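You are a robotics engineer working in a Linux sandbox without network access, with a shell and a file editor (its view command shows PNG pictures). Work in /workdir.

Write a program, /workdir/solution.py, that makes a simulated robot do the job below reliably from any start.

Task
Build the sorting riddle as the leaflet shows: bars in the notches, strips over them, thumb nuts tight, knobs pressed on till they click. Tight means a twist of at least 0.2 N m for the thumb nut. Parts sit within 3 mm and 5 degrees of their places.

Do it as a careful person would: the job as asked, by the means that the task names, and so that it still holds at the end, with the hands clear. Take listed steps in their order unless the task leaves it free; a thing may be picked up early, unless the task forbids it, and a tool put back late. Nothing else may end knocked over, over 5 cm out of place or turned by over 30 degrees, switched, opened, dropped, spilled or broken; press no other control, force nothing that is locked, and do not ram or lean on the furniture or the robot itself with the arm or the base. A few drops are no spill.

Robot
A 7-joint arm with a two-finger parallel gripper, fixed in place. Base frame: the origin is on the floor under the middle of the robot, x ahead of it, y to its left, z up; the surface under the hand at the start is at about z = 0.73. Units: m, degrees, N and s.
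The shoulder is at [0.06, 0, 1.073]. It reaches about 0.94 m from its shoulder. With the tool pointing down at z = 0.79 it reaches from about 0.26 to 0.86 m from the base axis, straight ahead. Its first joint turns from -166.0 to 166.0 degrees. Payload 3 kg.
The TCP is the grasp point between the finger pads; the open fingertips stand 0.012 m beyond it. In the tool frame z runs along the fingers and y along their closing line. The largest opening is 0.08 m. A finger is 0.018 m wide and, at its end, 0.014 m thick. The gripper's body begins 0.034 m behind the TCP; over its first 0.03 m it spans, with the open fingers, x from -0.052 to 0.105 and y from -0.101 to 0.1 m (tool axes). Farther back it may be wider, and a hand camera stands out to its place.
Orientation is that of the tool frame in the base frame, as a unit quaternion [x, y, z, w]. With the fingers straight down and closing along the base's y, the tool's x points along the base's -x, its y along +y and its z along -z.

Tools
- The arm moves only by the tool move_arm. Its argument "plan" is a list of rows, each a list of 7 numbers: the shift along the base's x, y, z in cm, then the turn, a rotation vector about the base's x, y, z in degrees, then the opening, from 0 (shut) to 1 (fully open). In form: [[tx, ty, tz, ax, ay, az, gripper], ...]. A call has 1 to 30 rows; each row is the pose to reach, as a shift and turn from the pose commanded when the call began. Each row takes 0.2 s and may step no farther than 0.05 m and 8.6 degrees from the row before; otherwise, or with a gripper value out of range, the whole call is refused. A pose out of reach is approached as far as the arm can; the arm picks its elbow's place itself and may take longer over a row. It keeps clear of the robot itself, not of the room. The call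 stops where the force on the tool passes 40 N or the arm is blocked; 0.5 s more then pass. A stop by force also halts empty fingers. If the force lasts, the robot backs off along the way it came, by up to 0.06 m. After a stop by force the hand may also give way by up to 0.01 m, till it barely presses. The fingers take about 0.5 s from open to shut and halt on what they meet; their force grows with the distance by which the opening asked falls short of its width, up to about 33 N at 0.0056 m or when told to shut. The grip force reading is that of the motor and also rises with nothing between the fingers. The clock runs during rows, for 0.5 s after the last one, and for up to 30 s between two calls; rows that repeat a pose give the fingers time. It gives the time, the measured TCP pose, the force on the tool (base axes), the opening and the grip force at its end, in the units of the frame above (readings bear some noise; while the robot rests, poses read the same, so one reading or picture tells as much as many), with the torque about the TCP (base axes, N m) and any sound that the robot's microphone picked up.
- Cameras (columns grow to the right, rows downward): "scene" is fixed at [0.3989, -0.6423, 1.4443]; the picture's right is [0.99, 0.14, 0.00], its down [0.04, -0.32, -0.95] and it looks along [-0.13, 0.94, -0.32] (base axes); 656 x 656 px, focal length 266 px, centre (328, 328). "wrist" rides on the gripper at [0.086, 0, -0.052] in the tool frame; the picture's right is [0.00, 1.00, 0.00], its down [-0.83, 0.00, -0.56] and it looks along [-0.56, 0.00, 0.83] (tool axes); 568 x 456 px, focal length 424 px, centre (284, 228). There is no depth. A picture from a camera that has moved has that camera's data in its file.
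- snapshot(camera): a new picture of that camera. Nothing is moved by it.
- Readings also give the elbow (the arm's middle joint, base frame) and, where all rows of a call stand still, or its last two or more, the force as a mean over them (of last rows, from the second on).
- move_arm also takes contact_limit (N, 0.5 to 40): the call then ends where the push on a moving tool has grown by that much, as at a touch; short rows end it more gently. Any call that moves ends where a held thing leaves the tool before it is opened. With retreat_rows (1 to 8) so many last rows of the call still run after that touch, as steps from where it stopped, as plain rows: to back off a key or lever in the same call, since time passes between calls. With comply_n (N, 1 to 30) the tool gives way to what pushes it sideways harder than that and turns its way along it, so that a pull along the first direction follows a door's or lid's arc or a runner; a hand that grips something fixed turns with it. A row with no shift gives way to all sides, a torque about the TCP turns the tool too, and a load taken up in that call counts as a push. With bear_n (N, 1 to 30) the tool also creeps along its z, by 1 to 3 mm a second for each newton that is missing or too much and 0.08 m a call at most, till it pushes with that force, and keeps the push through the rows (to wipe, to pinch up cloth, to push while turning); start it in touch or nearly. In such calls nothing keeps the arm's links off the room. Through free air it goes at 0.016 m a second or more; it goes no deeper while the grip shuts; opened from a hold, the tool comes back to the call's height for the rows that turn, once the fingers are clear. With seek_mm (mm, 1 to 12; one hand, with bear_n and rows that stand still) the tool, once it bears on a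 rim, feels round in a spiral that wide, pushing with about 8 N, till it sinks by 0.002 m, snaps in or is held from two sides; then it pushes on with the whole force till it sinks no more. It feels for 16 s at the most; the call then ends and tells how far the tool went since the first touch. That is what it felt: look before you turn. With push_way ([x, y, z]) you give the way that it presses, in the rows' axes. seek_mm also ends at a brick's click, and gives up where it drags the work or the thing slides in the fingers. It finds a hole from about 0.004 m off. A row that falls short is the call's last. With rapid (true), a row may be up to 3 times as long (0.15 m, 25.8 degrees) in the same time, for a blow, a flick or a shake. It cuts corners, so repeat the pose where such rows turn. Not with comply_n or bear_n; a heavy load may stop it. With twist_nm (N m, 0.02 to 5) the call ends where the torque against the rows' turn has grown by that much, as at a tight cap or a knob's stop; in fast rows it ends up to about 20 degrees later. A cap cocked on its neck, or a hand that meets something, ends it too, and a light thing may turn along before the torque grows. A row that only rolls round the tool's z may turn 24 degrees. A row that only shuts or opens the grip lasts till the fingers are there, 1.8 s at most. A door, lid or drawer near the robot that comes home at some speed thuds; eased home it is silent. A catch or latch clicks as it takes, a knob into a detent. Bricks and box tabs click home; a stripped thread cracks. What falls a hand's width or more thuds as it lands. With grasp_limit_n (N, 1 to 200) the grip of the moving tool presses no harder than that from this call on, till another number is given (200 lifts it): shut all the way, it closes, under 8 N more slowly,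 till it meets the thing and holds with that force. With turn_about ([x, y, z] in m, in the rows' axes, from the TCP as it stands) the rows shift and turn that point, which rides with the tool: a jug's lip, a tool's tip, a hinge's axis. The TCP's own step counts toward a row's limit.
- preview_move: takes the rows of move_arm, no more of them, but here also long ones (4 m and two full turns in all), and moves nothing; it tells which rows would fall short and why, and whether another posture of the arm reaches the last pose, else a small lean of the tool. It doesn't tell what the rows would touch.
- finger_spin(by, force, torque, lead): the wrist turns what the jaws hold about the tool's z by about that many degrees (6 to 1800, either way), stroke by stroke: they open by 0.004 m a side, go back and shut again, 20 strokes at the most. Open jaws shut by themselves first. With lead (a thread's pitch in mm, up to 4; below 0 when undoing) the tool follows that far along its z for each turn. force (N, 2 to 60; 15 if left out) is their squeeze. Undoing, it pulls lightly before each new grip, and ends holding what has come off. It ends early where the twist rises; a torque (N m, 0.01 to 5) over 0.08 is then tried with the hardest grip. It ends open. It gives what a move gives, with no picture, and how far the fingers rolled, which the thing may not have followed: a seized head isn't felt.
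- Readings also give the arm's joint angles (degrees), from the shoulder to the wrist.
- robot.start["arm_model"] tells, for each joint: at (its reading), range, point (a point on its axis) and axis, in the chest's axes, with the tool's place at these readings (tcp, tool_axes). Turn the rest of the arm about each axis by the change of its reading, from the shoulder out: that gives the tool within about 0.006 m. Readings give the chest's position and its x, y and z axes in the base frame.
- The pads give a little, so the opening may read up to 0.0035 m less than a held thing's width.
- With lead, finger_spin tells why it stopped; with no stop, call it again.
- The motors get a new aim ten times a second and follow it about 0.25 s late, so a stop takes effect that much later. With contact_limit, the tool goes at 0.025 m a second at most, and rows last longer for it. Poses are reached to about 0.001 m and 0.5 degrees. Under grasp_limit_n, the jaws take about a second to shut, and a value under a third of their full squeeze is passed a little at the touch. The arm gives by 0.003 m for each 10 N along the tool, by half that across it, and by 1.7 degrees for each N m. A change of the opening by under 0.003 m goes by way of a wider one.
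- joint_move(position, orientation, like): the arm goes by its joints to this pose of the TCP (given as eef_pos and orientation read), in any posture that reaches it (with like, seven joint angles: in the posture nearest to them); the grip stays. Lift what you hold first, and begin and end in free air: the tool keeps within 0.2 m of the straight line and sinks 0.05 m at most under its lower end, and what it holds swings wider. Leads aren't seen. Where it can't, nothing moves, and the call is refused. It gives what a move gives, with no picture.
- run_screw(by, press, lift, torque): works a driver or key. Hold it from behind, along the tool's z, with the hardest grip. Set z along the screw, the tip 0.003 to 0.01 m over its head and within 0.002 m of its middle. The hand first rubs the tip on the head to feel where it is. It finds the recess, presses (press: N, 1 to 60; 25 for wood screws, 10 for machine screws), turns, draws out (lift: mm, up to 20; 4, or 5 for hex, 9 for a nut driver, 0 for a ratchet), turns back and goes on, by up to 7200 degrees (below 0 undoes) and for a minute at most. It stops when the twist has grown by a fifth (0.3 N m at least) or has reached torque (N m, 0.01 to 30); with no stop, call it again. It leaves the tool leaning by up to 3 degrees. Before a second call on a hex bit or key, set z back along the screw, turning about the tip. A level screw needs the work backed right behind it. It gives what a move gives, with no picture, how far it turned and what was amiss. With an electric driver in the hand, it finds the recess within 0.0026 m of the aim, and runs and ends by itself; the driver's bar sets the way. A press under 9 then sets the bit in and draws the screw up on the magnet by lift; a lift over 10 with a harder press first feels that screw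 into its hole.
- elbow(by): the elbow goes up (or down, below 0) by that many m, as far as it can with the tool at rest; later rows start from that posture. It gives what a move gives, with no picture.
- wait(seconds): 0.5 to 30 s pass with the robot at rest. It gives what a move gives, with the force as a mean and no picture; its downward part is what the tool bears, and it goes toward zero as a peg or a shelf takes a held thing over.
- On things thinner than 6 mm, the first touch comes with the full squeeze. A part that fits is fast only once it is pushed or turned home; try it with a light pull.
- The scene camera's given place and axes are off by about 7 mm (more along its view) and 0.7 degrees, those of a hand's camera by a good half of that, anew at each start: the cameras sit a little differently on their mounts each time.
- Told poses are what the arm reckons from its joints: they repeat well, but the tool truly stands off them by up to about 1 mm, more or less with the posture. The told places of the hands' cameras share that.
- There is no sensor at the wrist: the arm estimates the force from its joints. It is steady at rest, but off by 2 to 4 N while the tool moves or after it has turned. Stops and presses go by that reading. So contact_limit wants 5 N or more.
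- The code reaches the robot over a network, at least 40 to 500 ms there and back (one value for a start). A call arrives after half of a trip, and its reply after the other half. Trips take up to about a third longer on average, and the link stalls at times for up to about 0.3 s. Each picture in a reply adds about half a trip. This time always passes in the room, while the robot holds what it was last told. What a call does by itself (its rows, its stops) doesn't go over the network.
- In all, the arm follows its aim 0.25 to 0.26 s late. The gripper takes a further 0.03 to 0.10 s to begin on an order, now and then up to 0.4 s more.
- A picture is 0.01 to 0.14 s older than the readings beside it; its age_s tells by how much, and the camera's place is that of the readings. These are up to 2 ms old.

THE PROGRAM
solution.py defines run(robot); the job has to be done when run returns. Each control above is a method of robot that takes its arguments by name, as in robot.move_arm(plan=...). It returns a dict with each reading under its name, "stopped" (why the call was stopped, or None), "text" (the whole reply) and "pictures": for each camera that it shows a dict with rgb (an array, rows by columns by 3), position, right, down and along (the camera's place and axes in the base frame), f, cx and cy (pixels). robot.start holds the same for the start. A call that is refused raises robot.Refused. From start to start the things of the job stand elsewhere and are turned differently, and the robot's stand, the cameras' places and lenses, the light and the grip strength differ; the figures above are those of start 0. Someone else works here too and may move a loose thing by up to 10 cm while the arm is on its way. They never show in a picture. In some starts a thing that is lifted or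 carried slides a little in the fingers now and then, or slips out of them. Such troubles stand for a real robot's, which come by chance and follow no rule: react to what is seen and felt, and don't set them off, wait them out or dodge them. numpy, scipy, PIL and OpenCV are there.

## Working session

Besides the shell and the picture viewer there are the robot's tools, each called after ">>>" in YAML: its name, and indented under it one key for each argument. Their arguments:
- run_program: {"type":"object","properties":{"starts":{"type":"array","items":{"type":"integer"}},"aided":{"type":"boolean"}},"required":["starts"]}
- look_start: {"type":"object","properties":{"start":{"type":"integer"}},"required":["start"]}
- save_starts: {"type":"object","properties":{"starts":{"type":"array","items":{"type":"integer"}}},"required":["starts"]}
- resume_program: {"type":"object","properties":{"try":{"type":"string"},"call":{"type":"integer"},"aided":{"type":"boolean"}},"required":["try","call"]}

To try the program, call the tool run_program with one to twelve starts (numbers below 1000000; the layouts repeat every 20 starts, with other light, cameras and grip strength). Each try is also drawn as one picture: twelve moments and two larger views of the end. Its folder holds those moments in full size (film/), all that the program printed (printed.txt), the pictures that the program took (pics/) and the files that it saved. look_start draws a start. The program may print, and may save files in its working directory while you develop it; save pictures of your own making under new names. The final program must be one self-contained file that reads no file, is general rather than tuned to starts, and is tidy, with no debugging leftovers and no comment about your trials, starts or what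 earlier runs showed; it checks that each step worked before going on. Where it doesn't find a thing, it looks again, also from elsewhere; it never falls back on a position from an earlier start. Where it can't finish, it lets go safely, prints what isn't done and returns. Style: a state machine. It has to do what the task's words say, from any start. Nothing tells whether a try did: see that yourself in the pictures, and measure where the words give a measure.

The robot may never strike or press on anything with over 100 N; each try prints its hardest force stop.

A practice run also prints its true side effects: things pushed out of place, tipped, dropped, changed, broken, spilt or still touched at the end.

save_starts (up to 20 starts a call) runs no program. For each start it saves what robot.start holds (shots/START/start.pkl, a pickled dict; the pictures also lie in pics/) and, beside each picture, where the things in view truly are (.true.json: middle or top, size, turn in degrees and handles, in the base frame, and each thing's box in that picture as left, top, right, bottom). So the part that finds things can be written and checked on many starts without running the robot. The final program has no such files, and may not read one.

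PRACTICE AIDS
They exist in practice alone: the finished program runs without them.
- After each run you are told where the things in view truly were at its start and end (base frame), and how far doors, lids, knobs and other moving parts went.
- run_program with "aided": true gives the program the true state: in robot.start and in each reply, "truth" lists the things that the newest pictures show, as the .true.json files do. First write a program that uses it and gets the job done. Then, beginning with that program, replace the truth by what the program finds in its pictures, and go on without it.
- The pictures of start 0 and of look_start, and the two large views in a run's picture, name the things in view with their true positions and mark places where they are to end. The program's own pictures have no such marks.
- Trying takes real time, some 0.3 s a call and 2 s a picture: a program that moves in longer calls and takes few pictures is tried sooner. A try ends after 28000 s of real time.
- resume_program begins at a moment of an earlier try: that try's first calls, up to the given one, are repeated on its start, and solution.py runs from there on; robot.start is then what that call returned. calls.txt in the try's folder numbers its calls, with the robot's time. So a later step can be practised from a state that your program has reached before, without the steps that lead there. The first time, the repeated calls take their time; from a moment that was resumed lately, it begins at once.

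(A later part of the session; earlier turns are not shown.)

```bash
cd /workdir && cat src/80_job.py
```

```text
# ---------------------------------------------------------------- the job

STROKE_ROW = 22.5           # the roll of the wrist in one row of a stroke
THREAD_PITCH = 1 * MM
THREAD_LENGTH = 6.2 * MM    # from where a nut's thread takes to where it is seated
RUNNING_GRIP = 27           # N; the pads then slip on a seated nut before they strain anything
TIGHT_TWIST = 0.28          # N m, with a margin over the 0.2 that count as tight
FULL_GRIP = 200
FALLEN_HEIGHTS = np.arange(5, 70, 3.5) * MM     # over the table, where a fallen part may lie


class Job:
    """A state machine: each state is a method that returns the next state."""

    MOST_TROUBLES = 8       # for any one seat
    MOST_PICKS = 24

    def __init__(self, robot):
        self.arm = Arm(robot)
        self.eyes = Eyes(self.arm)
        self.bench = Bench()
        self.planner = Planner(self.arm, self.bench)
        self.seats = riddle_seats()
        self.table_views = []
        self.seat = None        # the seat being worked on
        self.part = None        # the part being worked with
        self.grip = None        # the grip planned on it
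        self.held = None        # its pose in the tool's axes, while it is in the fingers
        self.around = None      # its turn in the seat
        self.troubles, self.picks = Counter(), Counter()

    def run(self):
        state = self.survey
        try:
            while state is not None:
                try:
                    state = state()
                except (Trouble, self.arm.robot.Refused) as trouble:
                    self.note(trouble)
                    state = self.recover
            print("The riddle is built.")
        except GiveUp as reason:
            self.let_go()
            print(f"Gave up: {reason}. Not done: {', '.join(seat.name for seat in self.open_seats())}.")

    def note(self, trouble):
        print(f"{self.seat.name if self.seat else 'survey'}: {trouble}")
        self.troubles[self.seat] += 1
        if self.troubles[self.seat] > self.MOST_TROUBLES:
            raise GiveUp(trouble)

    def open_seats(self):
        filled = [part.seat for part in self.bench.parts]
        return [seat for seat in self.seats if seat not in filled]

    # ---- states: getting to know the table

    def survey(self):
        self.table_views = self.sweep(again=bool(self.troubles))
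        self.eyes.learn_table_colour(self.table_views)
        found = self.eyes.sightings(self.table_views, FRAME_PATTERN, [TABLE_Z + FRAME_TOP], least=0.45)
        if not found:
            raise Trouble("the frame is not to be seen")
        self.bench.frame = raised(found[0], -FRAME_TOP)
        self.find_leaflet(self.table_views)
        return self.calibrate

    def calibrate(self):
        middle = apply(self.bench.frame, [0, 0, FRAME_TOP])
        views = self.look_round(middle, (-80, 10, 100, 180), 0.26)
        near = [view for view in self.table_views if view.shows(middle[None], (), 0.01)[0]]
        self.bench.frame, share = self.eyes.calibrate(views + near, self.bench.frame)
        if len(views) < 3 or share < 0.6:
            raise Trouble("the pictures of the frame do not agree")
        self.bench.level = self.bench.frame[2, 3]
        self.table_views += views
        for view in self.table_views:
            view.mount = self.eyes.mount
        self.find_leaflet(self.table_views)
        return self.take_stock

    def take_stock(self):
        for kind in (BAR, STRIP, NUT, KNOB):
            count = sum(seat.kind is kind for seat in self.seats)
            height = self.bench.level + kind.size[2] / 2 + (REST_HEIGHT if kind is BAR else 0)
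            self.bench.parts += [Part(kind, found) for found in self.spot(kind, self.table_views, height, count)]
        bars = [part.pose for part in self.bench.loose(BAR)]
        if bars:
            x, y, _ = np.mean([bar[:3, 3] for bar in bars], axis=0)
            self.bench.rest = shift(x, y, self.bench.level) @ turn(z=heading(bars[0][:, 0]))
        return self.choose

    # ---- states: fitting one part

    def choose(self):
        waiting = self.open_seats()
        if not waiting:
            return self.inspect
        self.seat, self.part = waiting[0], None
        loose = self.bench.loose(self.seat.kind)
        if not loose:
            return self.search
        loose = [part for part in loose if part.stray] or loose
        self.picks[self.seat] += 1
        if self.picks[self.seat] > self.MOST_PICKS:
            raise GiveUp("the part cannot be taken up properly")
        self.grip = self.planner.grip(loose) or self.planner.clearing_grip(loose)
        self.part = self.grip.part if self.grip else loose[0]
        return self.pick if self.grip else self.shove

    def shove(self):
        """Pushes a part that no grip can get at away from its neighbours."""
        self.note("no grip is in reach and clear")
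        if stroke := self.planner.shove(self.part):
            self.push(*stroke, force=15)
        return self.search

    def pick(self):
        grip, part = self.grip, self.part
        planned = grip.tool
        self.arm.opening = grip.jaws
        self.travel(raised(planned, 0.03))
        part.pose, share = measure([self.eyes.look()], part.kind, part.pose, self.lying_spread(part.kind),
                                   self.bench.solids(but=part))
        if share < 0.45:
            self.planner.failed_poses.append(planned)
            raise Trouble("the part is not where it was")
        if distance(grip.tool, planned) > 4 * MM:
            return self.choose
        self.arm.move(raised(grip.tool, 0.02))
        if self.arm.move(grip.tool, step=0.005, contact_limit=7) and distance(self.arm.tcp, grip.tool) > 2 * MM:
            self.planner.failed_poses.append(grip.tool)
            raise Trouble("the fingers met something on the way down")
        self.held = inverse(self.arm.tcp) @ part.pose @ grip.around
        self.held[1, 3] = 0
        self.arm.grip(0, grasp_limit_n=FULL_GRIP)
        self.check_hold()
        return self.carry if self.is_fit_for_seat() and tilt(part.pose) < 4 else self.park

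    def park(self):
        """Sets the part down in a free place, to be taken again with a plain grip."""
        self.part.pose = self.arm.tcp @ self.held
        places = filter(self.is_bare_table, self.planner.free_places(self.part, self.held, self.release_gap()))
        for place in itertools.islice(places, 12):
            approach = raised(place @ inverse(self.held), 0.03)
            if self.planner.route(approach, self.part, self.held):
                break
        else:
            raise GiveUp("there is no free place to set the part down")
        self.travel(approach)
        self.gauge_hold(self.eyes.look())
        tool = place @ inverse(self.held)
        self.arm.move(raised(tool, 0.012), step=0.01)
        self.arm.touch(raised(tool, -0.004), tool[2, 3] + 2 * MM)
        self.release()
        self.part.pose = place
        return self.search if self.part.stray or tilt(place) > 1 else self.choose

    def carry(self):
        self.around = self.planner.turn_at_seat(self.seat, self.part, self.held)
        if self.around is None:
            return self.park
        self.travel(self.over_seat(self.seat.kind.hover))
        return self.line_up

    def line_up(self):
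        """Measures the held part and the frame in one picture, and brings the one over the other."""
        for _ in range(3):
            view = self.eyes.look()
            self.gauge_hold(view)
            self.gauge_frame([view])
            offset, rotation = difference(self.arm.tcp, self.over_seat(self.seat.kind.hover))
            if np.linalg.norm(offset) < 2.5 * MM and np.linalg.norm(rotation) < 1.2:
                break
            self.arm.move(raised(self.arm.aim, max(offset[2], 0) + 0.003))
            self.arm.move(self.over_seat(self.seat.kind.hover))
        self.arm.settle(self.over_seat(self.seat.kind.hover - 4 * MM))
        self.check_hold()
        return {BAR.name: self.lay_bar, STRIP.name: self.lay_strip,
                NUT.name: self.start_nut, KNOB.name: self.press_knob}[self.seat.kind.name]

    def lay_bar(self):
        """The fingers come to rest on the neighbours, and the bar drops into its notches from there."""
        if self.lower(2 * MM) > 13 * MM:
            raise Trouble("the bar met something above its notches")
        self.arm.move(raised(self.arm.aim, 1 * MM))
        self.release()
        return self.check_seat

    def lay_strip(self):
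        self.thread_on(12 * MM)
        if self.height_over_seat() > 2.5 * MM and self.lower(-2 * MM) > 2.5 * MM:
            raise Trouble("the strip did not go right down")
        self.release()
        return self.check_seat

    def start_nut(self):
        self.thread_on(THREAD_LENGTH + 2.3 * MM)
        axis = pose((self.arm.tcp @ self.held)[:3, 3])
        start = self.arm.aim
        self.arm.follow([raised(axis @ turn(z=-angle) @ inverse(axis) @ start, -THREAD_PITCH * angle / 360)
                         for angle in np.arange(7.5, 91, 7.5)])
        self.check_hold()
        self.part.rise = min(self.height_over_seat(), THREAD_LENGTH)
        self.part.pose, self.part.seat, self.held = axis, self.seat, None
        return self.tighten

    def tighten(self):
        """Runs the nut down stroke by stroke, till it stands up to a measured twist."""
        nut, jaws = self.part, self.release_gap()
        seated = (self.bench.frame @ nut.seat.place)[:3, 3]
        seated[:2] += (nut.pose[:2, 3] - seated[:2]).clip(-1 * MM, 1 * MM)
        to_go = 360 * nut.rise / THREAD_PITCH
        middle = shift(z=NUT.depth) @ shift(*seated) @ turn(z=heading(self.arm.aim[:, 0]) + 180) @ DOWN
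        back, on = self.planner.stroke_range(raised(middle, THREAD_LENGTH), jaws, nut)
        rows = np.arange(-back, min(on, 10 - back) + 1) * STROKE_ROW
        if len(rows) < 5:
            raise GiveUp("there is no room to turn the nut")

        def at(angle, left):
            return raised(middle, 0.5 * MM + THREAD_PITCH * max(left, 0) / 360) @ turn(z=angle)

        def roll(begin, end):
            count = int(np.ceil(abs(begin - end) / STROKE_ROW - 0.01))
            return [at(angle, to_go) for angle in np.linspace(begin, end, count + 1)]

        def check(stopped):
            if stopped or not self.grips(NUT):
                raise Trouble(f"the nut could not be turned ({stopped or 'the fingers missed it'})")

        self.arm.grip(jaws)
        self.arm.move(at(0, to_go), step=0.01)
        angle = 0
        while not nut.tight:
            if to_go < -1500:
                raise Trouble("the nut does not come tight")
            back = roll(angle, rows[0]) + [at(rows[0], to_go)]
            on = [at(row, to_go - row + rows[0]) for row in rows]
            check(self.arm.follow(back + on, [jaws] * len(back) + [0] * len(on), grasp_limit_n=RUNNING_GRIP))
            angle, to_go = rows[-1], to_go - (rows[-1] - rows[0])
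            nut.rise = THREAD_PITCH * max(to_go, 0) / 360
            if to_go < 0:
                back = roll(angle, angle - 66)
                self.arm.follow(back, [jaws] * len(back))
                on = [at(row, 0) for row in angle + np.arange(-66, 1, 3)]
                stopped = self.arm.follow(on, [0] * len(on), grasp_limit_n=FULL_GRIP, twist_nm=TIGHT_TWIST)
                nut.tight = "torque grew" in (stopped or "")
                check(None if nut.tight else stopped)
        self.release()
        return self.check_seat

    def press_knob(self):
        self.arm.heard = ""
        self.thread_on(6 * MM)
        for force in (14, 26):
            if "snap" not in self.arm.heard and "click" not in self.arm.heard:
                self.arm.move(raised(self.arm.aim, -0.012), step=0.001, contact_limit=force)
        if "snap" not in self.arm.heard and "click" not in self.arm.heard:
            raise Trouble("the knob did not click")
        self.release()
        return self.check_seat

    def check_seat(self):
        self.part.seat = self.seat
        views = [self.eyes.look()]
        self.gauge_frame(views)
        if not self.is_in_seat(self.part, views) and self.missing([self.part]):
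            self.part.seat = None
            raise Trouble("it is not in its place")
        return self.feel_top

    def feel_top(self):
        """Feels with the shut fingertips whether the part is right down."""
        kind = self.seat.kind
        top = self.bench.frame @ self.seat.place @ shift(z=kind.size[2] / 2 + FINGERTIP)
        tool = self.fingertip_pose(top)
        self.travel(raised(tool, 0.016 + self.part.rise))
        self.arm.move(raised(tool, 0.012 + self.part.rise))
        self.arm.touch(raised(tool, -0.008), top[2, 3] + 2.5 * MM + self.part.rise, force=20 if kind is KNOB else 8)
        excess = self.arm.tcp[2, 3] - top[2, 3]
        self.arm.move(raised(tool, 0.03))
        if excess < 2.5 * MM and (kind is not NUT or self.part.tight):
            return self.choose
        if kind is NUT and excess < THREAD_LENGTH + 2.5 * MM:
            if self.part.tight:
                self.note("it is stuck too high on its stud")
            self.part.rise, self.part.tight = max(excess - 0.7 * MM, 0), False
            return self.tighten
        self.note(f"it stands {excess / MM:.1f} mm too high")
        if kind is BAR and self.troubles[self.seat] % 3:
            return self.nudge_bar
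        self.part.seat = None
        return self.search

    def nudge_bar(self):
        """Sweeps a fingertip over both end walls, to push the bar off the one that it lies on."""
        for side in (1, -1):
            place = self.bench.frame @ self.seat.place
            start = self.fingertip_pose(place @ shift(side * 126 * MM, 0, 7 * MM + FINGERTIP))
            self.push(start, displaced(start, -side * 14.7 * MM * place[:3, 0]), force=8)
        return self.feel_top

    def inspect(self):
        """A last look at the whole riddle, which also leaves the hand well clear of it."""
        for part in self.missing([part for part in self.bench.parts if part.seat]):
            self.seat, self.part, part.seat = part.seat, part, None
            raise Trouble("it is no longer in its place")
        return None

    # ---- states: when something went wrong

    def recover(self):
        if self.seat is None:
            self.bench.parts = []
            return self.survey
        if self.held is not None and self.grips(self.part.kind):
            self.part.pose = self.arm.tcp @ self.held
            if not self.has_come_home():
                self.arm.move(raised(self.arm.aim, 0.02))
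                return self.carry if self.troubles[self.seat] % 3 and self.is_fit_for_seat() else self.park
        self.release()
        return self.check_seat if self.part is not None and self.part.seat else self.search

    def search(self):
        """Looks for the part round where it last was, then all over the table, and closely at each hint of it."""
        kind = (self.part or self.seat).kind
        if self.part in self.bench.parts:
            self.bench.parts.remove(self.part)
        lookouts = [lambda: self.sweep(),
                    lambda: self.look_round(apply(self.bench.frame, [0, 0, FRAME_TOP]), (-80, 10, 100, 180), 0.33),
                    lambda: self.sweep(again=True)]
        if self.part is not None:
            lookouts.insert(0, lambda: self.look_round(np.append(self.part.pose[:2, 3], self.bench.level), (90, 0), 0.33))
        tried = []
        for lookout in lookouts:
            for hint in self.hints(kind, lookout()):
                if all(distance(hint, other) > 0.015 for other in tried):
                    tried.append(hint)
                    found = self.examine(kind, hint)
                    if found is not None:
                        self.part = Part(kind, found, stray=True)
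                        self.bench.parts.append(self.part)
                        return self.feel_top if self.has_come_home() else self.choose
        raise GiveUp(f"no {kind.name} is to be found")

    def has_come_home(self):
        """Books the part into an open seat that it sits in. It may be fast there, so it is never lifted again."""
        part, kind = self.part, self.part.kind
        for seat in self.open_seats():
            ends = apply(inverse(self.bench.frame @ seat.place) @ part.pose, kind.ends)
            offsets = (ends[np.argsort(ends[:, 0])] if kind.long else ends) - kind.ends
            rise = offsets[:, 2].max()
            if (seat.kind is kind and np.abs(offsets[:, :2]).max() < 4 * MM
                    and rise < (THREAD_LENGTH + 1 * MM if kind is NUT else 3 * MM)):
                self.seat = part.seat = seat
                part.rise = max(rise, 0) if kind is NUT else 0
                return True
        return False

    # ---- moving

    def travel(self, target):
        if self.held is None and self.arm.is_contorted():
            self.take_route(self.arm.from_polar(self.arm.polar(self.arm.aim)[0], 0.6, 1.15))
            self.arm.unwind()
        self.take_route(target)

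    def take_route(self, target):
        path = self.planner.route(target, self.part, self.held)
        if path is None:
            self.planner.failed_poses.append(target)
            raise Trouble("there is no clear path")
        stopped = self.arm.follow(path)
        if not stopped and distance(self.arm.tcp, target) > 2 * MM:
            self.arm.rest()
            self.arm.aim = self.arm.tcp
            stopped = self.arm.move(target)
        if self.held is not None:
            self.check_hold()
        if stopped or distance(self.arm.tcp, target) > 4 * MM:
            self.planner.failed_poses.append(target)
            raise Trouble(f"the arm did not get there ({stopped or 'out of reach'})")

    def push(self, start, end, force):
        """Brings the shut fingertips down at one pose, and pushes gently towards another."""
        self.arm.opening = 0
        self.travel(raised(start, 0.03))
        self.arm.move(start, step=0.004, contact_limit=7)
        self.arm.move(end, step=0.001, contact_limit=force)
        self.arm.move(raised(start, 0.03))

    def fingertip_pose(self, where):
        """Shuts the fingers on the way from here on, and gives the easier of two poses that point them down."""
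        self.arm.opening = 0
        return min((where @ turn(z=angle) @ DOWN for angle in (0, 180)),
                   key=lambda tool: self.planner.strain(raised(tool, 0.01), 0, self.part)
                   + abs(self.arm.spin(tool) - self.arm.spin(self.arm.aim)) / 50)

    def over_seat(self, height):
        return raised(self.bench.frame @ self.seat.place @ self.around @ inverse(self.held), height)

    def height_over_seat(self):
        return self.arm.tcp[2, 3] - self.over_seat(0)[2, 3]

    def lower(self, height):
        """Lowers the held part straight towards its seat till it touches. Returns how high it ends."""
        self.arm.move(raised(self.arm.aim, height - self.height_over_seat()), step=0.002, contact_limit=5)
        self.check_hold()
        return self.height_over_seat()

    def thread_on(self, height):
        """Lowers the held part over its stud or peg, to below a height."""
        if self.lower(-2 * MM) > height:
            self.arm.seek()
            self.check_hold()
        if self.height_over_seat() > height:
            raise Trouble("the hole did not find its pin")

    def grips(self, kind):
        return -3.5 * MM < self.arm.gap - kind.size[1] < 3 * MM

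    def is_fit_for_seat(self):
        """Whether the part is held well enough to be fitted, not merely to be moved."""
        kind = self.part.kind
        if kind is not self.seat.kind:
            return False
        if kind.long:
            return self.held[0, 3] + kind.size[0] / 2 > (15 if kind is BAR else 35) * MM
        return tilt(DOWN @ self.held) < 5 and self.held[2, 3] < kind.depth + 3 * MM

    def check_hold(self):
        if not self.grips(self.part.kind):
            raise Trouble("the part is not in the fingers")

    def release_gap(self):
        return (self.part or self.seat).kind.size[1] + 8 * MM

    def release(self):
        """Opens the fingers and lifts them off the part."""
        if self.held is not None:
            self.part.pose = self.arm.tcp @ self.held
            self.arm.move(raised(self.arm.aim, max(self.arm.tcp[2, 3] - self.arm.aim[2, 3], 0)))
        self.arm.grip(max(self.release_gap(), self.arm.gap))
        self.held = None
        self.arm.move(raised(self.arm.aim, 0.035))

    def let_go(self):
        """Sets down whatever is held, and lifts the hand clear."""
        try:
            if self.held is not None and self.grips(self.part.kind):
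                self.park()
        except (Trouble, GiveUp):
            self.arm.move(raised(self.arm.aim, -0.15), step=0.005, contact_limit=6)
        if self.seat is not None:
            self.release()

    # ---- looking

    def sweep(self, again=False):
        """Pictures of all the table in reach; the second time, from other places."""
        azimuths = np.arange(-75, 116, 12.5) if again else np.arange(-55, 96, 12.5)
        if self.arm.polar(self.arm.aim)[0] > azimuths.mean():
            azimuths = azimuths[::-1]
        views = []
        for azimuth, (radius, lean) in zip(azimuths, itertools.cycle(((0.55, 16), (0.5, 28)))):
            self.travel(self.arm.from_polar(azimuth, radius, 1.12 if again else 1.17, lean_y=lean))
            views.append(self.eyes.look())
        return views

    def look_round(self, point, spins, away):
        """Pictures of a point from several sides."""
        if abs(self.arm.spin(self.arm.aim) - spins[0]) > abs(self.arm.spin(self.arm.aim) - spins[-1]):
            spins = spins[::-1]
        views = []
        for spin in spins:
            tool = self.planner.viewpoint(point, spin, self.eyes.mount, away)
            if tool is not None:
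                self.travel(tool)
                views.append(self.eyes.look())
        if not views:
            raise Trouble("there is no place to look from")
        return views

    def find_leaflet(self, views):
        for found in self.eyes.sightings(views, LEAFLET_PATTERN, [self.bench.level], count=6, least=0.2):
            aside, ahead, _ = apply(inverse(found), self.bench.frame[:3, 3])
            if abs(aside) < 0.35 and -0.4 < ahead < -0.1:
                board = found @ LEAFLET_LEAN
                self.bench.leaflet, _ = refine(views, lambda eye: LEAFLET_EDGES, board, (15, 4, 7, 1, 1, 1.5),
                                               (14, 7, 3), [(self.bench.frame, FRAME_SOLID)])
                return
        raise Trouble("the leaflet is not to be seen")

    def lying_spread(self, kind):
        return (4, 2.5, 0.4, 0.2, 0.2, 2) if kind.long else (2, 2, 0.4, 0.2, 0.2, 0)

    def spot(self, kind, views, height, count):
        """The poses of parts of a kind that lie with their middles at a height."""
        covers = self.bench.fixtures()[:2]
        found = []
        for guess in self.eyes.sightings(views, kind.pattern, [height], covers, count=count + 2, least=0.2):
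            fitted, share = measure(views, kind, guess, self.lying_spread(kind), covers)
            if (share > 0.5 and self.eyes.colour_share(views, kind, fitted, covers) > 0.5
                    and all(distance(fitted, other) > 0.9 * kind.size[1] for other in found)):
                found.append(fitted)
        return found[:count]

    def hints(self, kind, views):
        """Rough poses of things in a kind's colour that are none of the known parts."""
        found = self.eyes.sightings(views, kind.pattern, self.bench.level + FALLEN_HEIGHTS[::2], self.bench.fixtures(),
                                    self.bench.lookalikes(kind), count=4, least=0.2)
        return [hint for hint in found if self.bench.clearance(apply(hint, [[0, 0, kind.size[2] / 2]])) > 0]

    def examine(self, kind, hint):
        """The pose of the part that a hint points to, from three close pictures. None if it is no such part."""
        if self.planner.viewpoint(hint[:3, 3], 60, self.eyes.mount, 0.3) is None:
            return None
        views = self.look_round(hint[:3, 3], (180, 60, -60), 0.3 if kind.long else 0.23)
        covers = self.bench.solids()
        guesses = self.hints(kind, views) if not kind.long else self.eyes.slanted_sightings(
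            views, kind, hint[:2, 3], self.bench.level + FALLEN_HEIGHTS, covers, self.bench.lookalikes(kind))
        fits = [identify(views, kind, guess, covers, self.bench.level) for guess in guesses]
        for found, share in sorted(fits, key=lambda result: -result[1]):
            if share > 0.6 and self.eyes.colour_share(views, kind, found, covers) > 0.5:
                return self.levelled(kind, found, views)
        return None

    def levelled(self, kind, found, views):
        """A pose made exact if it is nearly that of a part lying flat on the table."""
        flat = shift(*found[:2, 3], self.bench.level + kind.size[2] / 2) @ turn(z=heading(found[:, 0]))
        if tilt(found) < (1.5 if kind.long else 12) and distance(found, flat) < 3 * MM:
            return measure(views, kind, flat, self.lying_spread(kind), self.bench.solids())[0]
        return found

    def is_bare_table(self, place):
        y, x = np.mgrid[-50:51:10, -50:51:10] * MM
        x = x * (1 + self.part.kind.size[0] / 0.1)
        points = apply(shift(*place[:2, 3], self.bench.level) @ turn(z=heading(place[:, 0])), np.dstack([x, y, 0 * x]))
        return self.eyes.evidence(self.table_views, "table", points).min() > 0

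    def gauge_hold(self, view):
        """Measures how the part sits in the fingers: as it did, or slid and tipped between the pads."""
        self.check_hold()
        kind = self.part.kind
        roll, yaw = (0, 0.5) if kind.long else (0.3, 0)
        found, share = measure([view], kind, view.tool @ self.held, (1 + kind.long, 0.8, 0.3, roll, 0.3, yaw))
        if share < (0.92 if kind.long else 0.8):
            tips = [shift(z=kind.depth + drop) @ turn(y=pitch) @ shift(z=-kind.depth)
                    for pitch in range(-12, 13, 3) for drop in (0, 4 * MM)]
            slid = max((measure([view], kind, view.tool @ tip @ self.held, (2, 0.8, 1, roll, 1.5, yaw))
                        for tip in tips), key=lambda result: result[1])
            if slid[1] > share + 0.06:
                found, share = slid
        if share > 0.35:
            self.held = inverse(view.tool) @ found
        self.part.pose = view.tool @ self.held

    def gauge_frame(self, views):
        """Measures the frame anew: it has some play in its battens, and the arm's errors vary."""
        self.bench.follow_frame()
        covers = [(part.pose, part.kind.solid) for part in self.bench.parts]
        guess = raised(self.bench.frame, self.bench.level - self.bench.frame[2, 3])
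        guess = scan(views, frame_outline, guess, LEVEL_GRID * 1.3 * MM, covers)
        frame, share = refine(views, frame_outline, guess, (1, 1, 0.2, 0, 0, 0.3), (6, 3, 2), covers)
        if share > 0.4:
            self.bench.frame = frame
        self.bench.follow_frame()

    def is_in_seat(self, part, views):
        found, share = measure(views, part.kind, part.pose, (0.5, 0.6, 0.5, 0, 0.2, 0.2 * part.kind.long),
                               self.bench.solids(but=part))
        return share > 0.55 and np.linalg.norm((found - part.pose)[:2, 3]) < 3 * MM

    def missing(self, parts):
        """Those of some fitted parts that are not seen in their seats, from two sides or from two more."""
        for spins in ((90, 0), (-50, 140)):
            if parts:
                views = self.look_round(apply(self.bench.frame, [0, 0, FRAME_TOP]), spins, 0.27)
                self.gauge_frame(views)
                parts = [part for part in parts if not self.is_in_seat(part, views)]
        return parts


def run(robot):
    Job(robot).run()
```

```bash
cd /workdir && cat src/40_camera.py src/50_shapes.py
```

```text
# ---------------------------------------------------------------- pictures

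NOMINAL_MOUNT = shift(0.0864, 0, -0.0512) @ turn(y=-34.24) @ turn(z=90)

# Tests on log ratios to the table's colour: red over green, blue over green, brightness.
COLOURS = {
    "table": lambda red, blue, light: (abs(red) < 0.13) & (abs(blue) < 0.13),
    "wood": lambda red, blue, light: (red > 0.3) & (red < 0.7) & (blue < -0.08) & (blue > -0.6) & (light > -0.3),
    "pale": lambda red, blue, light: (red > 0.1) & (red < 0.4) & (blue > 0) & (blue < 0.35) & (light > 0.1),
    "blue": lambda red, blue, light: (red < 0.1) & (blue > 0.33),
    "brass": lambda red, blue, light: (red > 0.05) & (blue < -0.1 - np.minimum(1.1 * red, 0.55)),
    "red": lambda red, blue, light: (red > 0.7) & (blue > -0.05),
}


class View:
    """A picture of the hand camera, with the tool's pose, the camera's mount and the jaws' gap."""

    def __init__(self, picture, tool, mount, gap):
        self.rgb = picture["rgb"].astype(np.float32)
        self.size = np.array(self.rgb.shape[1::-1])
        self.focal = picture["f"]
        self.centre = np.array([picture["cx"], picture["cy"]]) - 0.5
        self.tool, self.mount, self.gap = tool, mount, gap

    @property
    def pose(self):
        return self.tool @ self.mount

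    def pixels(self, points):
        """Projects points that are given in the camera's axes."""
        return points[..., :2] / np.maximum(points[..., 2:], 1e-3) * self.focal + self.centre

    def project(self, points):
        return self.pixels(apply(inverse(self.pose), points))

    def on_level(self, pixels, height):
        """Where the rays through pixels meet a level plane."""
        flat = (np.asarray(pixels, float) - self.centre) / self.focal
        rays = np.concatenate([flat, np.ones_like(flat[..., :1])], -1) @ self.pose[:3, :3].T
        eye = self.pose[:3, 3]
        return eye + rays * ((height - eye[2]) / np.minimum(rays[..., 2:], -1e-3))

    def shows(self, points, covers, finger_margin):
        """Which points are in the picture, and behind neither a finger nor a cover (pose, boxes)."""
        pixels = self.project(points)
        seen = (pixels > 2).all(1) & (pixels < self.size - 3).all(1)
        for where, solid, margin in [(self.tool, finger_boxes(self.gap), finger_margin),
                                     *[(*cover, 0.5 * MM) for cover in covers]]:
            local = inverse(where)
            seen[seen] = ~hidden(apply(local, points[seen]), apply(local, self.pose[:3, 3]), solid, margin)
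        return seen

    def sample(self, pixels):
        return cv2.remap(self.rgb, pixels.astype(np.float32), None, cv2.INTER_CUBIC, borderMode=cv2.BORDER_REPLICATE)

    def edge_pixels(self, points, directions):
        """The pixels and the normals of edge points that are given in the camera's axes."""
        pixels = self.pixels(points)
        along = self.pixels(points + directions * 0.1 * MM) - pixels
        return pixels, unit(along[..., ::-1] * [1, -1] + 1e-9)

    def trace(self, pixels, normals, reach):
        """The strongest step of colour along each normal: its offset, and whether there is one."""
        offsets = np.arange(-reach - 1, reach + 1.25, 0.5)
        along = normals[:, ::-1] * [1, -1]
        profile = np.mean([self.sample((pixels + along * slide)[:, None] + normals[:, None] * offsets[:, None])
                           for slide in (-1.5, -0.5, 0.5, 1.5)], axis=0)
        steps = np.linalg.norm(profile[:, 2:] - profile[:, :-2], axis=2)
        offsets = offsets[2:-2]
        left, middle, right = steps[:, :-2], steps[:, 1:-1], steps[:, 2:]
        peaks = np.where((middle >= left) & (middle >= right), middle, 0)
        best = (peaks * (1 - 0.5 * (offsets / reach) ** 2)).argmax(1)
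        left, middle, right, peaks = (v[np.arange(len(best)), best] for v in (left, middle, right, peaks))
        between = 0.5 * (left - right) / np.minimum(left - 2 * middle + right, -1e-6)
        return offsets[best] + 0.5 * np.clip(between, -1, 1), peaks > 6


def fit(views, outline, place, spread, reaches, covers=()):
    """Fits a thing's outline to the edges in pictures, searching as many pixels as the reaches say.

    outline(eye) gives edge points and their directions in the thing's axes. place(x, view)
    gives the thing's pose in the camera's axes for the unknowns x, which start at 0 and are
    expected within spread. Returns x and the share of the outline that lies on an edge.
    """
    scaled, share = np.zeros(len(spread)), 0.0
    for reach in reaches:
        matches, expected = [], 0
        for view in views:
            placed = place(scaled * spread, view)
            points, directions = outline(inverse(placed)[:3, 3])
            seen = view.shows(apply(view.pose @ placed, points), covers, (0.5 + 0.1 * reach) * MM)
            if not seen.any():
                continue
            points = points[seen]
            pixels, normals = view.edge_pixels(apply(placed, points), directions[seen] @ placed[:3, :3].T)
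            offsets, found = view.trace(pixels, normals, reach)
            slack = 0.9 + 0.2 * MM * view.focal / apply(placed, points)[:, 2]
            matches.append((view, points[found], (pixels + normals * offsets[:, None])[found],
                            normals[found] / slack[found, None]))
            expected += len(points)
        count = sum(len(match[1]) for match in matches)
        if count < 10:
            return scaled * spread, 0.0
        scale, weight = max(reach / 7, 0.35), min(np.sqrt(25 * len(matches) / count), 1)

        def misses(x):
            return np.concatenate([((view.pixels(apply(place(x * spread, view), points)) - edges) * normals).sum(1)
                                   for view, points, edges, normals in matches])

        def costs(x):
            miss = misses(x) / scale
            return np.concatenate([weight * np.sign(miss) * np.sqrt(np.log1p(miss ** 2)), x])

        scaled = least_squares(costs, scaled, method="lm", max_nfev=25 * len(spread), ftol=1e-5).x
        share = (np.abs(misses(scaled)) < 1).sum() / expected
    return scaled * spread, share


def nudge(x):
    """The pose for a shift in mm and a rotation vector."""
    return shift(*x[:3] * MM) @ turn(*x[3:])


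def refine(views, outline, guess, spread, reaches, covers=()):
    """A thing's pose, fitted from a guess that is off by about spread (mm and degrees, its own axes)."""
    x, share = fit(views, outline, lambda x, view: inverse(view.pose) @ guess @ nudge(x),
                   np.array(spread, float), reaches, covers)
    return guess @ nudge(x), share


def scan(views, outline, guess, offsets, covers=()):
    """A thing's pose after the one of some shifts (its own axes) that lays its outline on the most edges."""
    scores = np.zeros(len(offsets))
    for view in views:
        placed = inverse(view.pose) @ guess
        points, directions = outline(inverse(placed)[:3, 3])
        seen = view.shows(apply(guess, points), covers, 1.5 * MM)
        if seen.any():
            pixels, normals = view.edge_pixels(apply(placed, points[seen] + offsets[:, None]),
                                               directions[seen] @ placed[:3, :3].T)
            steps = np.linalg.norm(view.sample(pixels + 1.5 * normals) - view.sample(pixels - 1.5 * normals), axis=2)
            scores += np.tanh(steps / 40).sum(1)
    return guess @ shift(*offsets[(scores - np.linalg.norm(offsets, axis=1) / (5 * MM)).argmax()])


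class Pattern(NamedTuple):
    """How a thing looks from above: rectangles (x0, x1, y0, y1 in mm) of a colour within a plain surround."""
    colour: str
    patches: list
    surround: tuple
    yaws: range
    cell: float = 2 * MM

    def covers(self, rectangle, x, y):
        x0, x1, y0, y1 = np.multiply(rectangle, MM)
        return (x >= x0) & (x <= x1) & (y >= y0) & (y <= y1)

    @property
    def radius(self):
        return np.hypot(max(np.abs(self.surround[:2])), max(np.abs(self.surround[2:]))) * MM

    def stencil(self, yaw):
        half = int(self.radius / self.cell)
        y, x = np.mgrid[-half:half + 1, -half:half + 1] * self.cell
        x, y, _ = apply(turn(z=-yaw), np.stack([x, y, 0 * x], -1)).transpose(2, 0, 1)
        on = np.any([self.covers(patch, x, y) for patch in self.patches], axis=0)
        off = self.covers(self.surround, x, y) & ~on
        return (on / on.sum() - off / off.sum()).astype(np.float32) / 2


# ---------------------------------------------------------------- shapes (given in mm)

def edges(*segments):
    """Points and directions along straight edges, each given as start, end and count."""
    points = [np.linspace(start, end, count) for start, end, count in segments]
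    directions = [np.tile(unit(np.subtract(end, start)), (count, 1)) for start, end, count in segments]
    return np.vstack(points) * MM, np.vstack(directions)


def ring(radius, z, x=0.0):
    """Points and directions of a level circle."""
    count = int(12 + 3 * radius)
    angles = (np.arange(count) + 0.5) * 2 * np.pi / count
    cos, sin, zero = np.cos(angles), np.sin(angles), np.zeros(count)
    return np.c_[x + radius * cos, radius * sin, zero + z] * MM, np.c_[-sin, cos, zero]


def joined(*outlines):
    return tuple(np.vstack(part) for part in zip(*outlines))


def only(outline, keep):
    return outline[0][keep], outline[1][keep]


def joined_outline(*outlines):
    return lambda eye: joined(*[outline(eye) for outline in outlines])


def placed_outline(outline, where):
    """The outline function of a shape that stands at a pose."""
    def moved(eye):
        points, directions = outline(apply(inverse(where), eye))
        return apply(where, points), directions @ where[:3, :3].T
    return moved


def boxy_outline(all_edges, solid):
    """The outline function of a shape made of boxes."""
    return lambda eye: only(all_edges, ~hidden(all_edges[0], eye, solid, -0.5 * MM))


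def turned_outline(profile, creases=()):
    """The outline function of a shape turned about z, from (radius, z) corners, bottom to top.

    The corners named as creases also show where both their faces do, and count as often as named.
    """
    corners = np.array([(0, profile[0][1]), *profile, (0, profile[-1][1])], float)
    normals = unit(np.diff(corners, axis=0)[:, ::-1] * [1, -1])

    def outline(eye):
        eye_radius, eye_z = np.hypot(*eye[:2]) / MM, eye[2] / MM
        pieces = []
        for corner, below, above in zip(corners[1:], normals, normals[1:]):
            points, directions = ring(*corner)
            sight = np.c_[points[:, :2] @ eye[:2] / (corner[0] * MM ** 2), np.full(len(points), eye_z)] - corner
            faces_seen = (sight @ below > 0).astype(int) + (sight @ above > 0)
            pieces += [only((points, directions), faces_seen == faces)
                       for faces in [1] + [2] * creases.count(tuple(corner))]
        for low, high, (outward, upward) in zip(corners, corners[1:], normals):
            bound = outward * low[0] - upward * (eye_z - low[1])
            if abs(bound) < outward * eye_radius:
                for side in (1, -1):
                    around = turn(z=heading(eye) + side * np.degrees(np.arccos(bound / outward / eye_radius)))
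                    ends = apply(around, np.insert([0.97 * low + 0.03 * high, 0.03 * low + 0.97 * high], 1, 0, 1))
                    pieces.append(edges((*ends, int(1.5 * np.sqrt(np.linalg.norm(high - low)) ** 1.2) + 1)))
        points, directions = joined(*pieces)
        ray = points[:, None] / MM + unit(eye - points)[:, None] * np.arange(1.5, 36, 1.5)[:, None]
        radii = np.interp(ray[..., 2], corners[:, 1], corners[:, 0], left=0, right=0)
        return only((points, directions), (np.hypot(ray[..., 0], ray[..., 1]) > radii - 0.3).all(1))

    return outline


def turned_solid(*steps):
    """Boxes that roughly fill upright cylinders, each given as radius, lowest and highest z."""
    return boxes(*[((-x * radius, -y * radius, low), (x * radius, y * radius, high))
                   for radius, low, high in steps for x, y in ((1, 0.4), (0.8, 0.8), (0.4, 1))])


SIGNS = list(itertools.product((1, -1), repeat=2))

# The frame: its origin is on the table, and its x runs along the bars.
FRAME_TOP = 35 * MM
FRAME_SOLID = boxes(*[box for s in (1, -1) for box in (
    ((-112, s * 75, 0), (112, s * 95, 35)),                                             # rail
    ((s * 88, -95, 0), (s * 112, 95, 25)),                                              # end piece
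    ((s * 104, -95, 0), (s * 112, 95, 35)),
    ((s * 88, 65.3, 0), (s * 112, 95, 35)),
    ((s * 88, -65.3, 0), (s * 112, -95, 35)),
    *[((s * 88, y - 4.7, 0), (s * 112, y + 4.7, 32.5)) for y in range(-50, 51, 20)],    # teeth
    *[((s * 88, y - 2.1, 0), (s * 112, y + 2.1, 35)) for y in range(-50, 51, 20)],
    ((-83, s * 95, 0), (83, s * 116, 14)),                                              # battens
    ((s * 112, -70, 0), (s * 133, 70, 14)),
    ((-5, s * 80, 35), (5, s * 90, 49)),                                                # peg, with a margin
    ((s * 95, 80, 35), (s * 105, 90, 55)),                                              # studs, likewise
    ((s * 95, -80, 35), (s * 105, -90, 55)))])
FRAME_RIM = edges(*[edge for s in (1, -1) for edge in (
    ((-86, s * 94.7, 34.7), (86, s * 94.7, 34.7), 56),
    ((90, s * 95, 35), (110, s * 95, 35), 8),
    ((-90, s * 95, 35), (-110, s * 95, 35), 8),
    ((s * 112, -93, 35), (s * 112, 93, 35), 62),
    ((-86, s * 75.3, 34.7), (86, s * 75.3, 34.7), 56),
    ((-84, s * 75, 0), (84, s * 75, 0), 20),
    ((s * 88, -71, 0), (s * 88, 71, 0), 20))])
FRAME_DETAIL = edges(*[edge for s, t in SIGNS for edge in (
    ((s * 112, t * 95, 3), (s * 112, t * 95, 32), 8),
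    *[((s * 104, y + t, 35), (s * 104, y + 3 * t, 35), 2) for y in range(-60, 61, 20)],
    *[((s * 88, y + t, 25), (s * 88, y + 3 * t, 25), 2) for y in range(-60, 61, 20)],
    *[((s * 91, y + t * 7.9, 35), (s * 101, y + t * 7.9, 35), 3) for y in range(-60, 61, 20)],
    *[((s * 91, y + t * 5.3, 32.5), (s * 101, y + t * 5.3, 32.5), 3) for y in range(-60, 61, 20)])])
stud_outline = turned_outline([(2.85, 35), (2.85, 53), (2, 55)], creases=[(2, 55)])
peg_outline = turned_outline([(2.85, 35), (2.85, 47), (1.7, 49)], creases=[(1.7, 49)])
frame_rim = boxy_outline(FRAME_RIM, FRAME_SOLID)
frame_outline = joined_outline(boxy_outline(joined(FRAME_RIM, FRAME_DETAIL), FRAME_SOLID),
                               *[placed_outline(stud_outline, shift(s * 100 * MM, t * 85 * MM)) for s, t in SIGNS],
                               *[placed_outline(peg_outline, shift(y=s * 85 * MM)) for s in (1, -1)])
FRAME_PATTERN = Pattern("wood", [(-112, 112, 75, 95), (-112, 112, -95, -75), (88, 112, -95, 95), (-112, -88, -95, 95)],
                        (-125, 125, -108, 108), range(0, 180, 3), 3 * MM)

# The leaflet: its origin is the middle of its lower edge; y runs up the board, which leans back.
LEAFLET_LEAN = turn(x=60)
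LEAFLET_SOLID = boxes(((-215, -60, -200), (215, 300, 1)))
LEAFLET_EDGES = edges(((-205, 0, 0), (205, 0, 0), 60), *[((x, 5, 0), (x, 290, 0), 40) for x in (-210, 210)])
LEAFLET_PATTERN = Pattern("pale", [(-210, 210, 0, 50)], (-250, 250, -40, 50), range(0, 360, 3), 5 * MM)

# The bars' rest: its origin is on the table, and its x runs along the bars.
REST_SOLID = boxes(((-75, -122, 0), (75, 122, 8)), *[((s * 60, -122, 0), (s * 70, 122, 22)) for s in (1, -1)])
REST_HEIGHT = 18 * MM


class Kind(NamedTuple):
    """A kind of part. Its origin is its middle; a long part lies along x, a round one stands along z."""
    name: str
    size: np.ndarray
    outline: Callable
    solid: np.ndarray
    pattern: Pattern
    depth: float        # how far its middle lies beyond the TCP when it is held
    hover: float        # how high over its seat it is lined up

    @property
    def long(self):
        return self.size[0] > 2 * self.size[1]

    @property
    def ends(self):
        return np.outer([-0.5, 0.5], [self.size[0], 0, 0] if self.long else [0, 0, self.size[2]])


STRIP_SOLID = boxes(((-95, -12, -5), (95, 12, 5)))
STRIP_EDGES = joined(edges(*[edge for s, t in SIGNS for edge in (
    ((-93, s * 12, t * 5), (93, s * 12, t * 5), 60),
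    ((s * 95, -10.5, t * 5), (s * 95, 10.5, t * 5), 10))]))

BAR = Kind("bar", np.array([206, 10, 10]) * MM,
           placed_outline(turned_outline([(4, -103), (5, -102), (5, 102), (4, 103)],
                                         creases=[(5, -102), (5, 102)] + 3 * [(4, -103), (4, 103)]), turn(y=90)),
           boxes(((-103, -5, -3), (103, 5, 3)), ((-103, -3, -5), (103, 3, 5))),
           Pattern("pale", [(-103, 103, -4, 4)], (-115, 115, -14, 14), range(0, 180, 2)), 8 * MM, 22 * MM)
STRIP = Kind("clamp strip", np.array([190, 24, 10]) * MM,
             boxy_outline(STRIP_EDGES, STRIP_SOLID), STRIP_SOLID,
             Pattern("blue", [(-95, 95, -12, 12)], (-107, 107, -22, 22), range(0, 180, 2)), 10 * MM, 26 * MM)
NUT = Kind("thumb nut", np.array([26, 26, 15]) * MM,
           turned_outline([(3, -7.5), (7, -7.5), (7, -2.5), (13.3, -2.5), (13.6, -2), (13.6, 7), (13.2, 7.5), (3, 7.5)],
                          creases=[(3, -7.5), (3, -7.5), (7, -7.5), (13.3, -2.5), (13.2, 7.5), (3, 7.5)]),
           turned_solid((13, -7.5, 7.5)),
           Pattern("brass", [(-11, 11, -11, 11)], (-21, 21, -21, 21), range(1)), 7.5 * MM, 21 * MM)
KNOB = Kind("knob", np.array([28, 28, 34]) * MM,
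            turned_outline([(9.1, -17), (9.1, -1), (13.9, 3), (13.9, 14), (12.9, 16), (10.9, 17)]),
            turned_solid((9.5, -17, 0), (14, 0, 17)),
            Pattern("red", [(-12, 12, -12, 12)], (-24, 24, -24, 24), range(1)), 12 * MM, 25 * MM)


@dataclass(eq=False)
class Seat:
    """A part's place in the riddle, in the frame's axes."""
    kind: Kind
    place: np.ndarray
    name: str


@dataclass(eq=False)
class Part:
    kind: Kind
    pose: np.ndarray
    seat: Optional[Seat] = None
    rise: float = 0.0       # how far a nut that is on its stud has still to be run down
    tight: bool = False
    stray: bool = False     # it fell or was moved, and may be in the way


def riddle_seats():
    """All places, in the leaflet's order."""
    places = [(BAR, [shift(0, y * MM, 30 * MM) for y in range(-60, 61, 20)]),
              (STRIP, [shift(s * 100 * MM, 0, 40 * MM) @ turn(z=90) for s in (1, -1)]),
              (NUT, [shift(s * 100 * MM, t * 85 * MM, 52.8 * MM) for s, t in ((1, 1), (-1, -1), (1, -1), (-1, 1))]),
              (KNOB, [shift(0, s * 85 * MM, 52.3 * MM) for s in (1, -1)])]
    return [Seat(kind, place, f"{kind.name} {number}")
            for kind, poses in places for number, place in enumerate(poses, 1)]
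```

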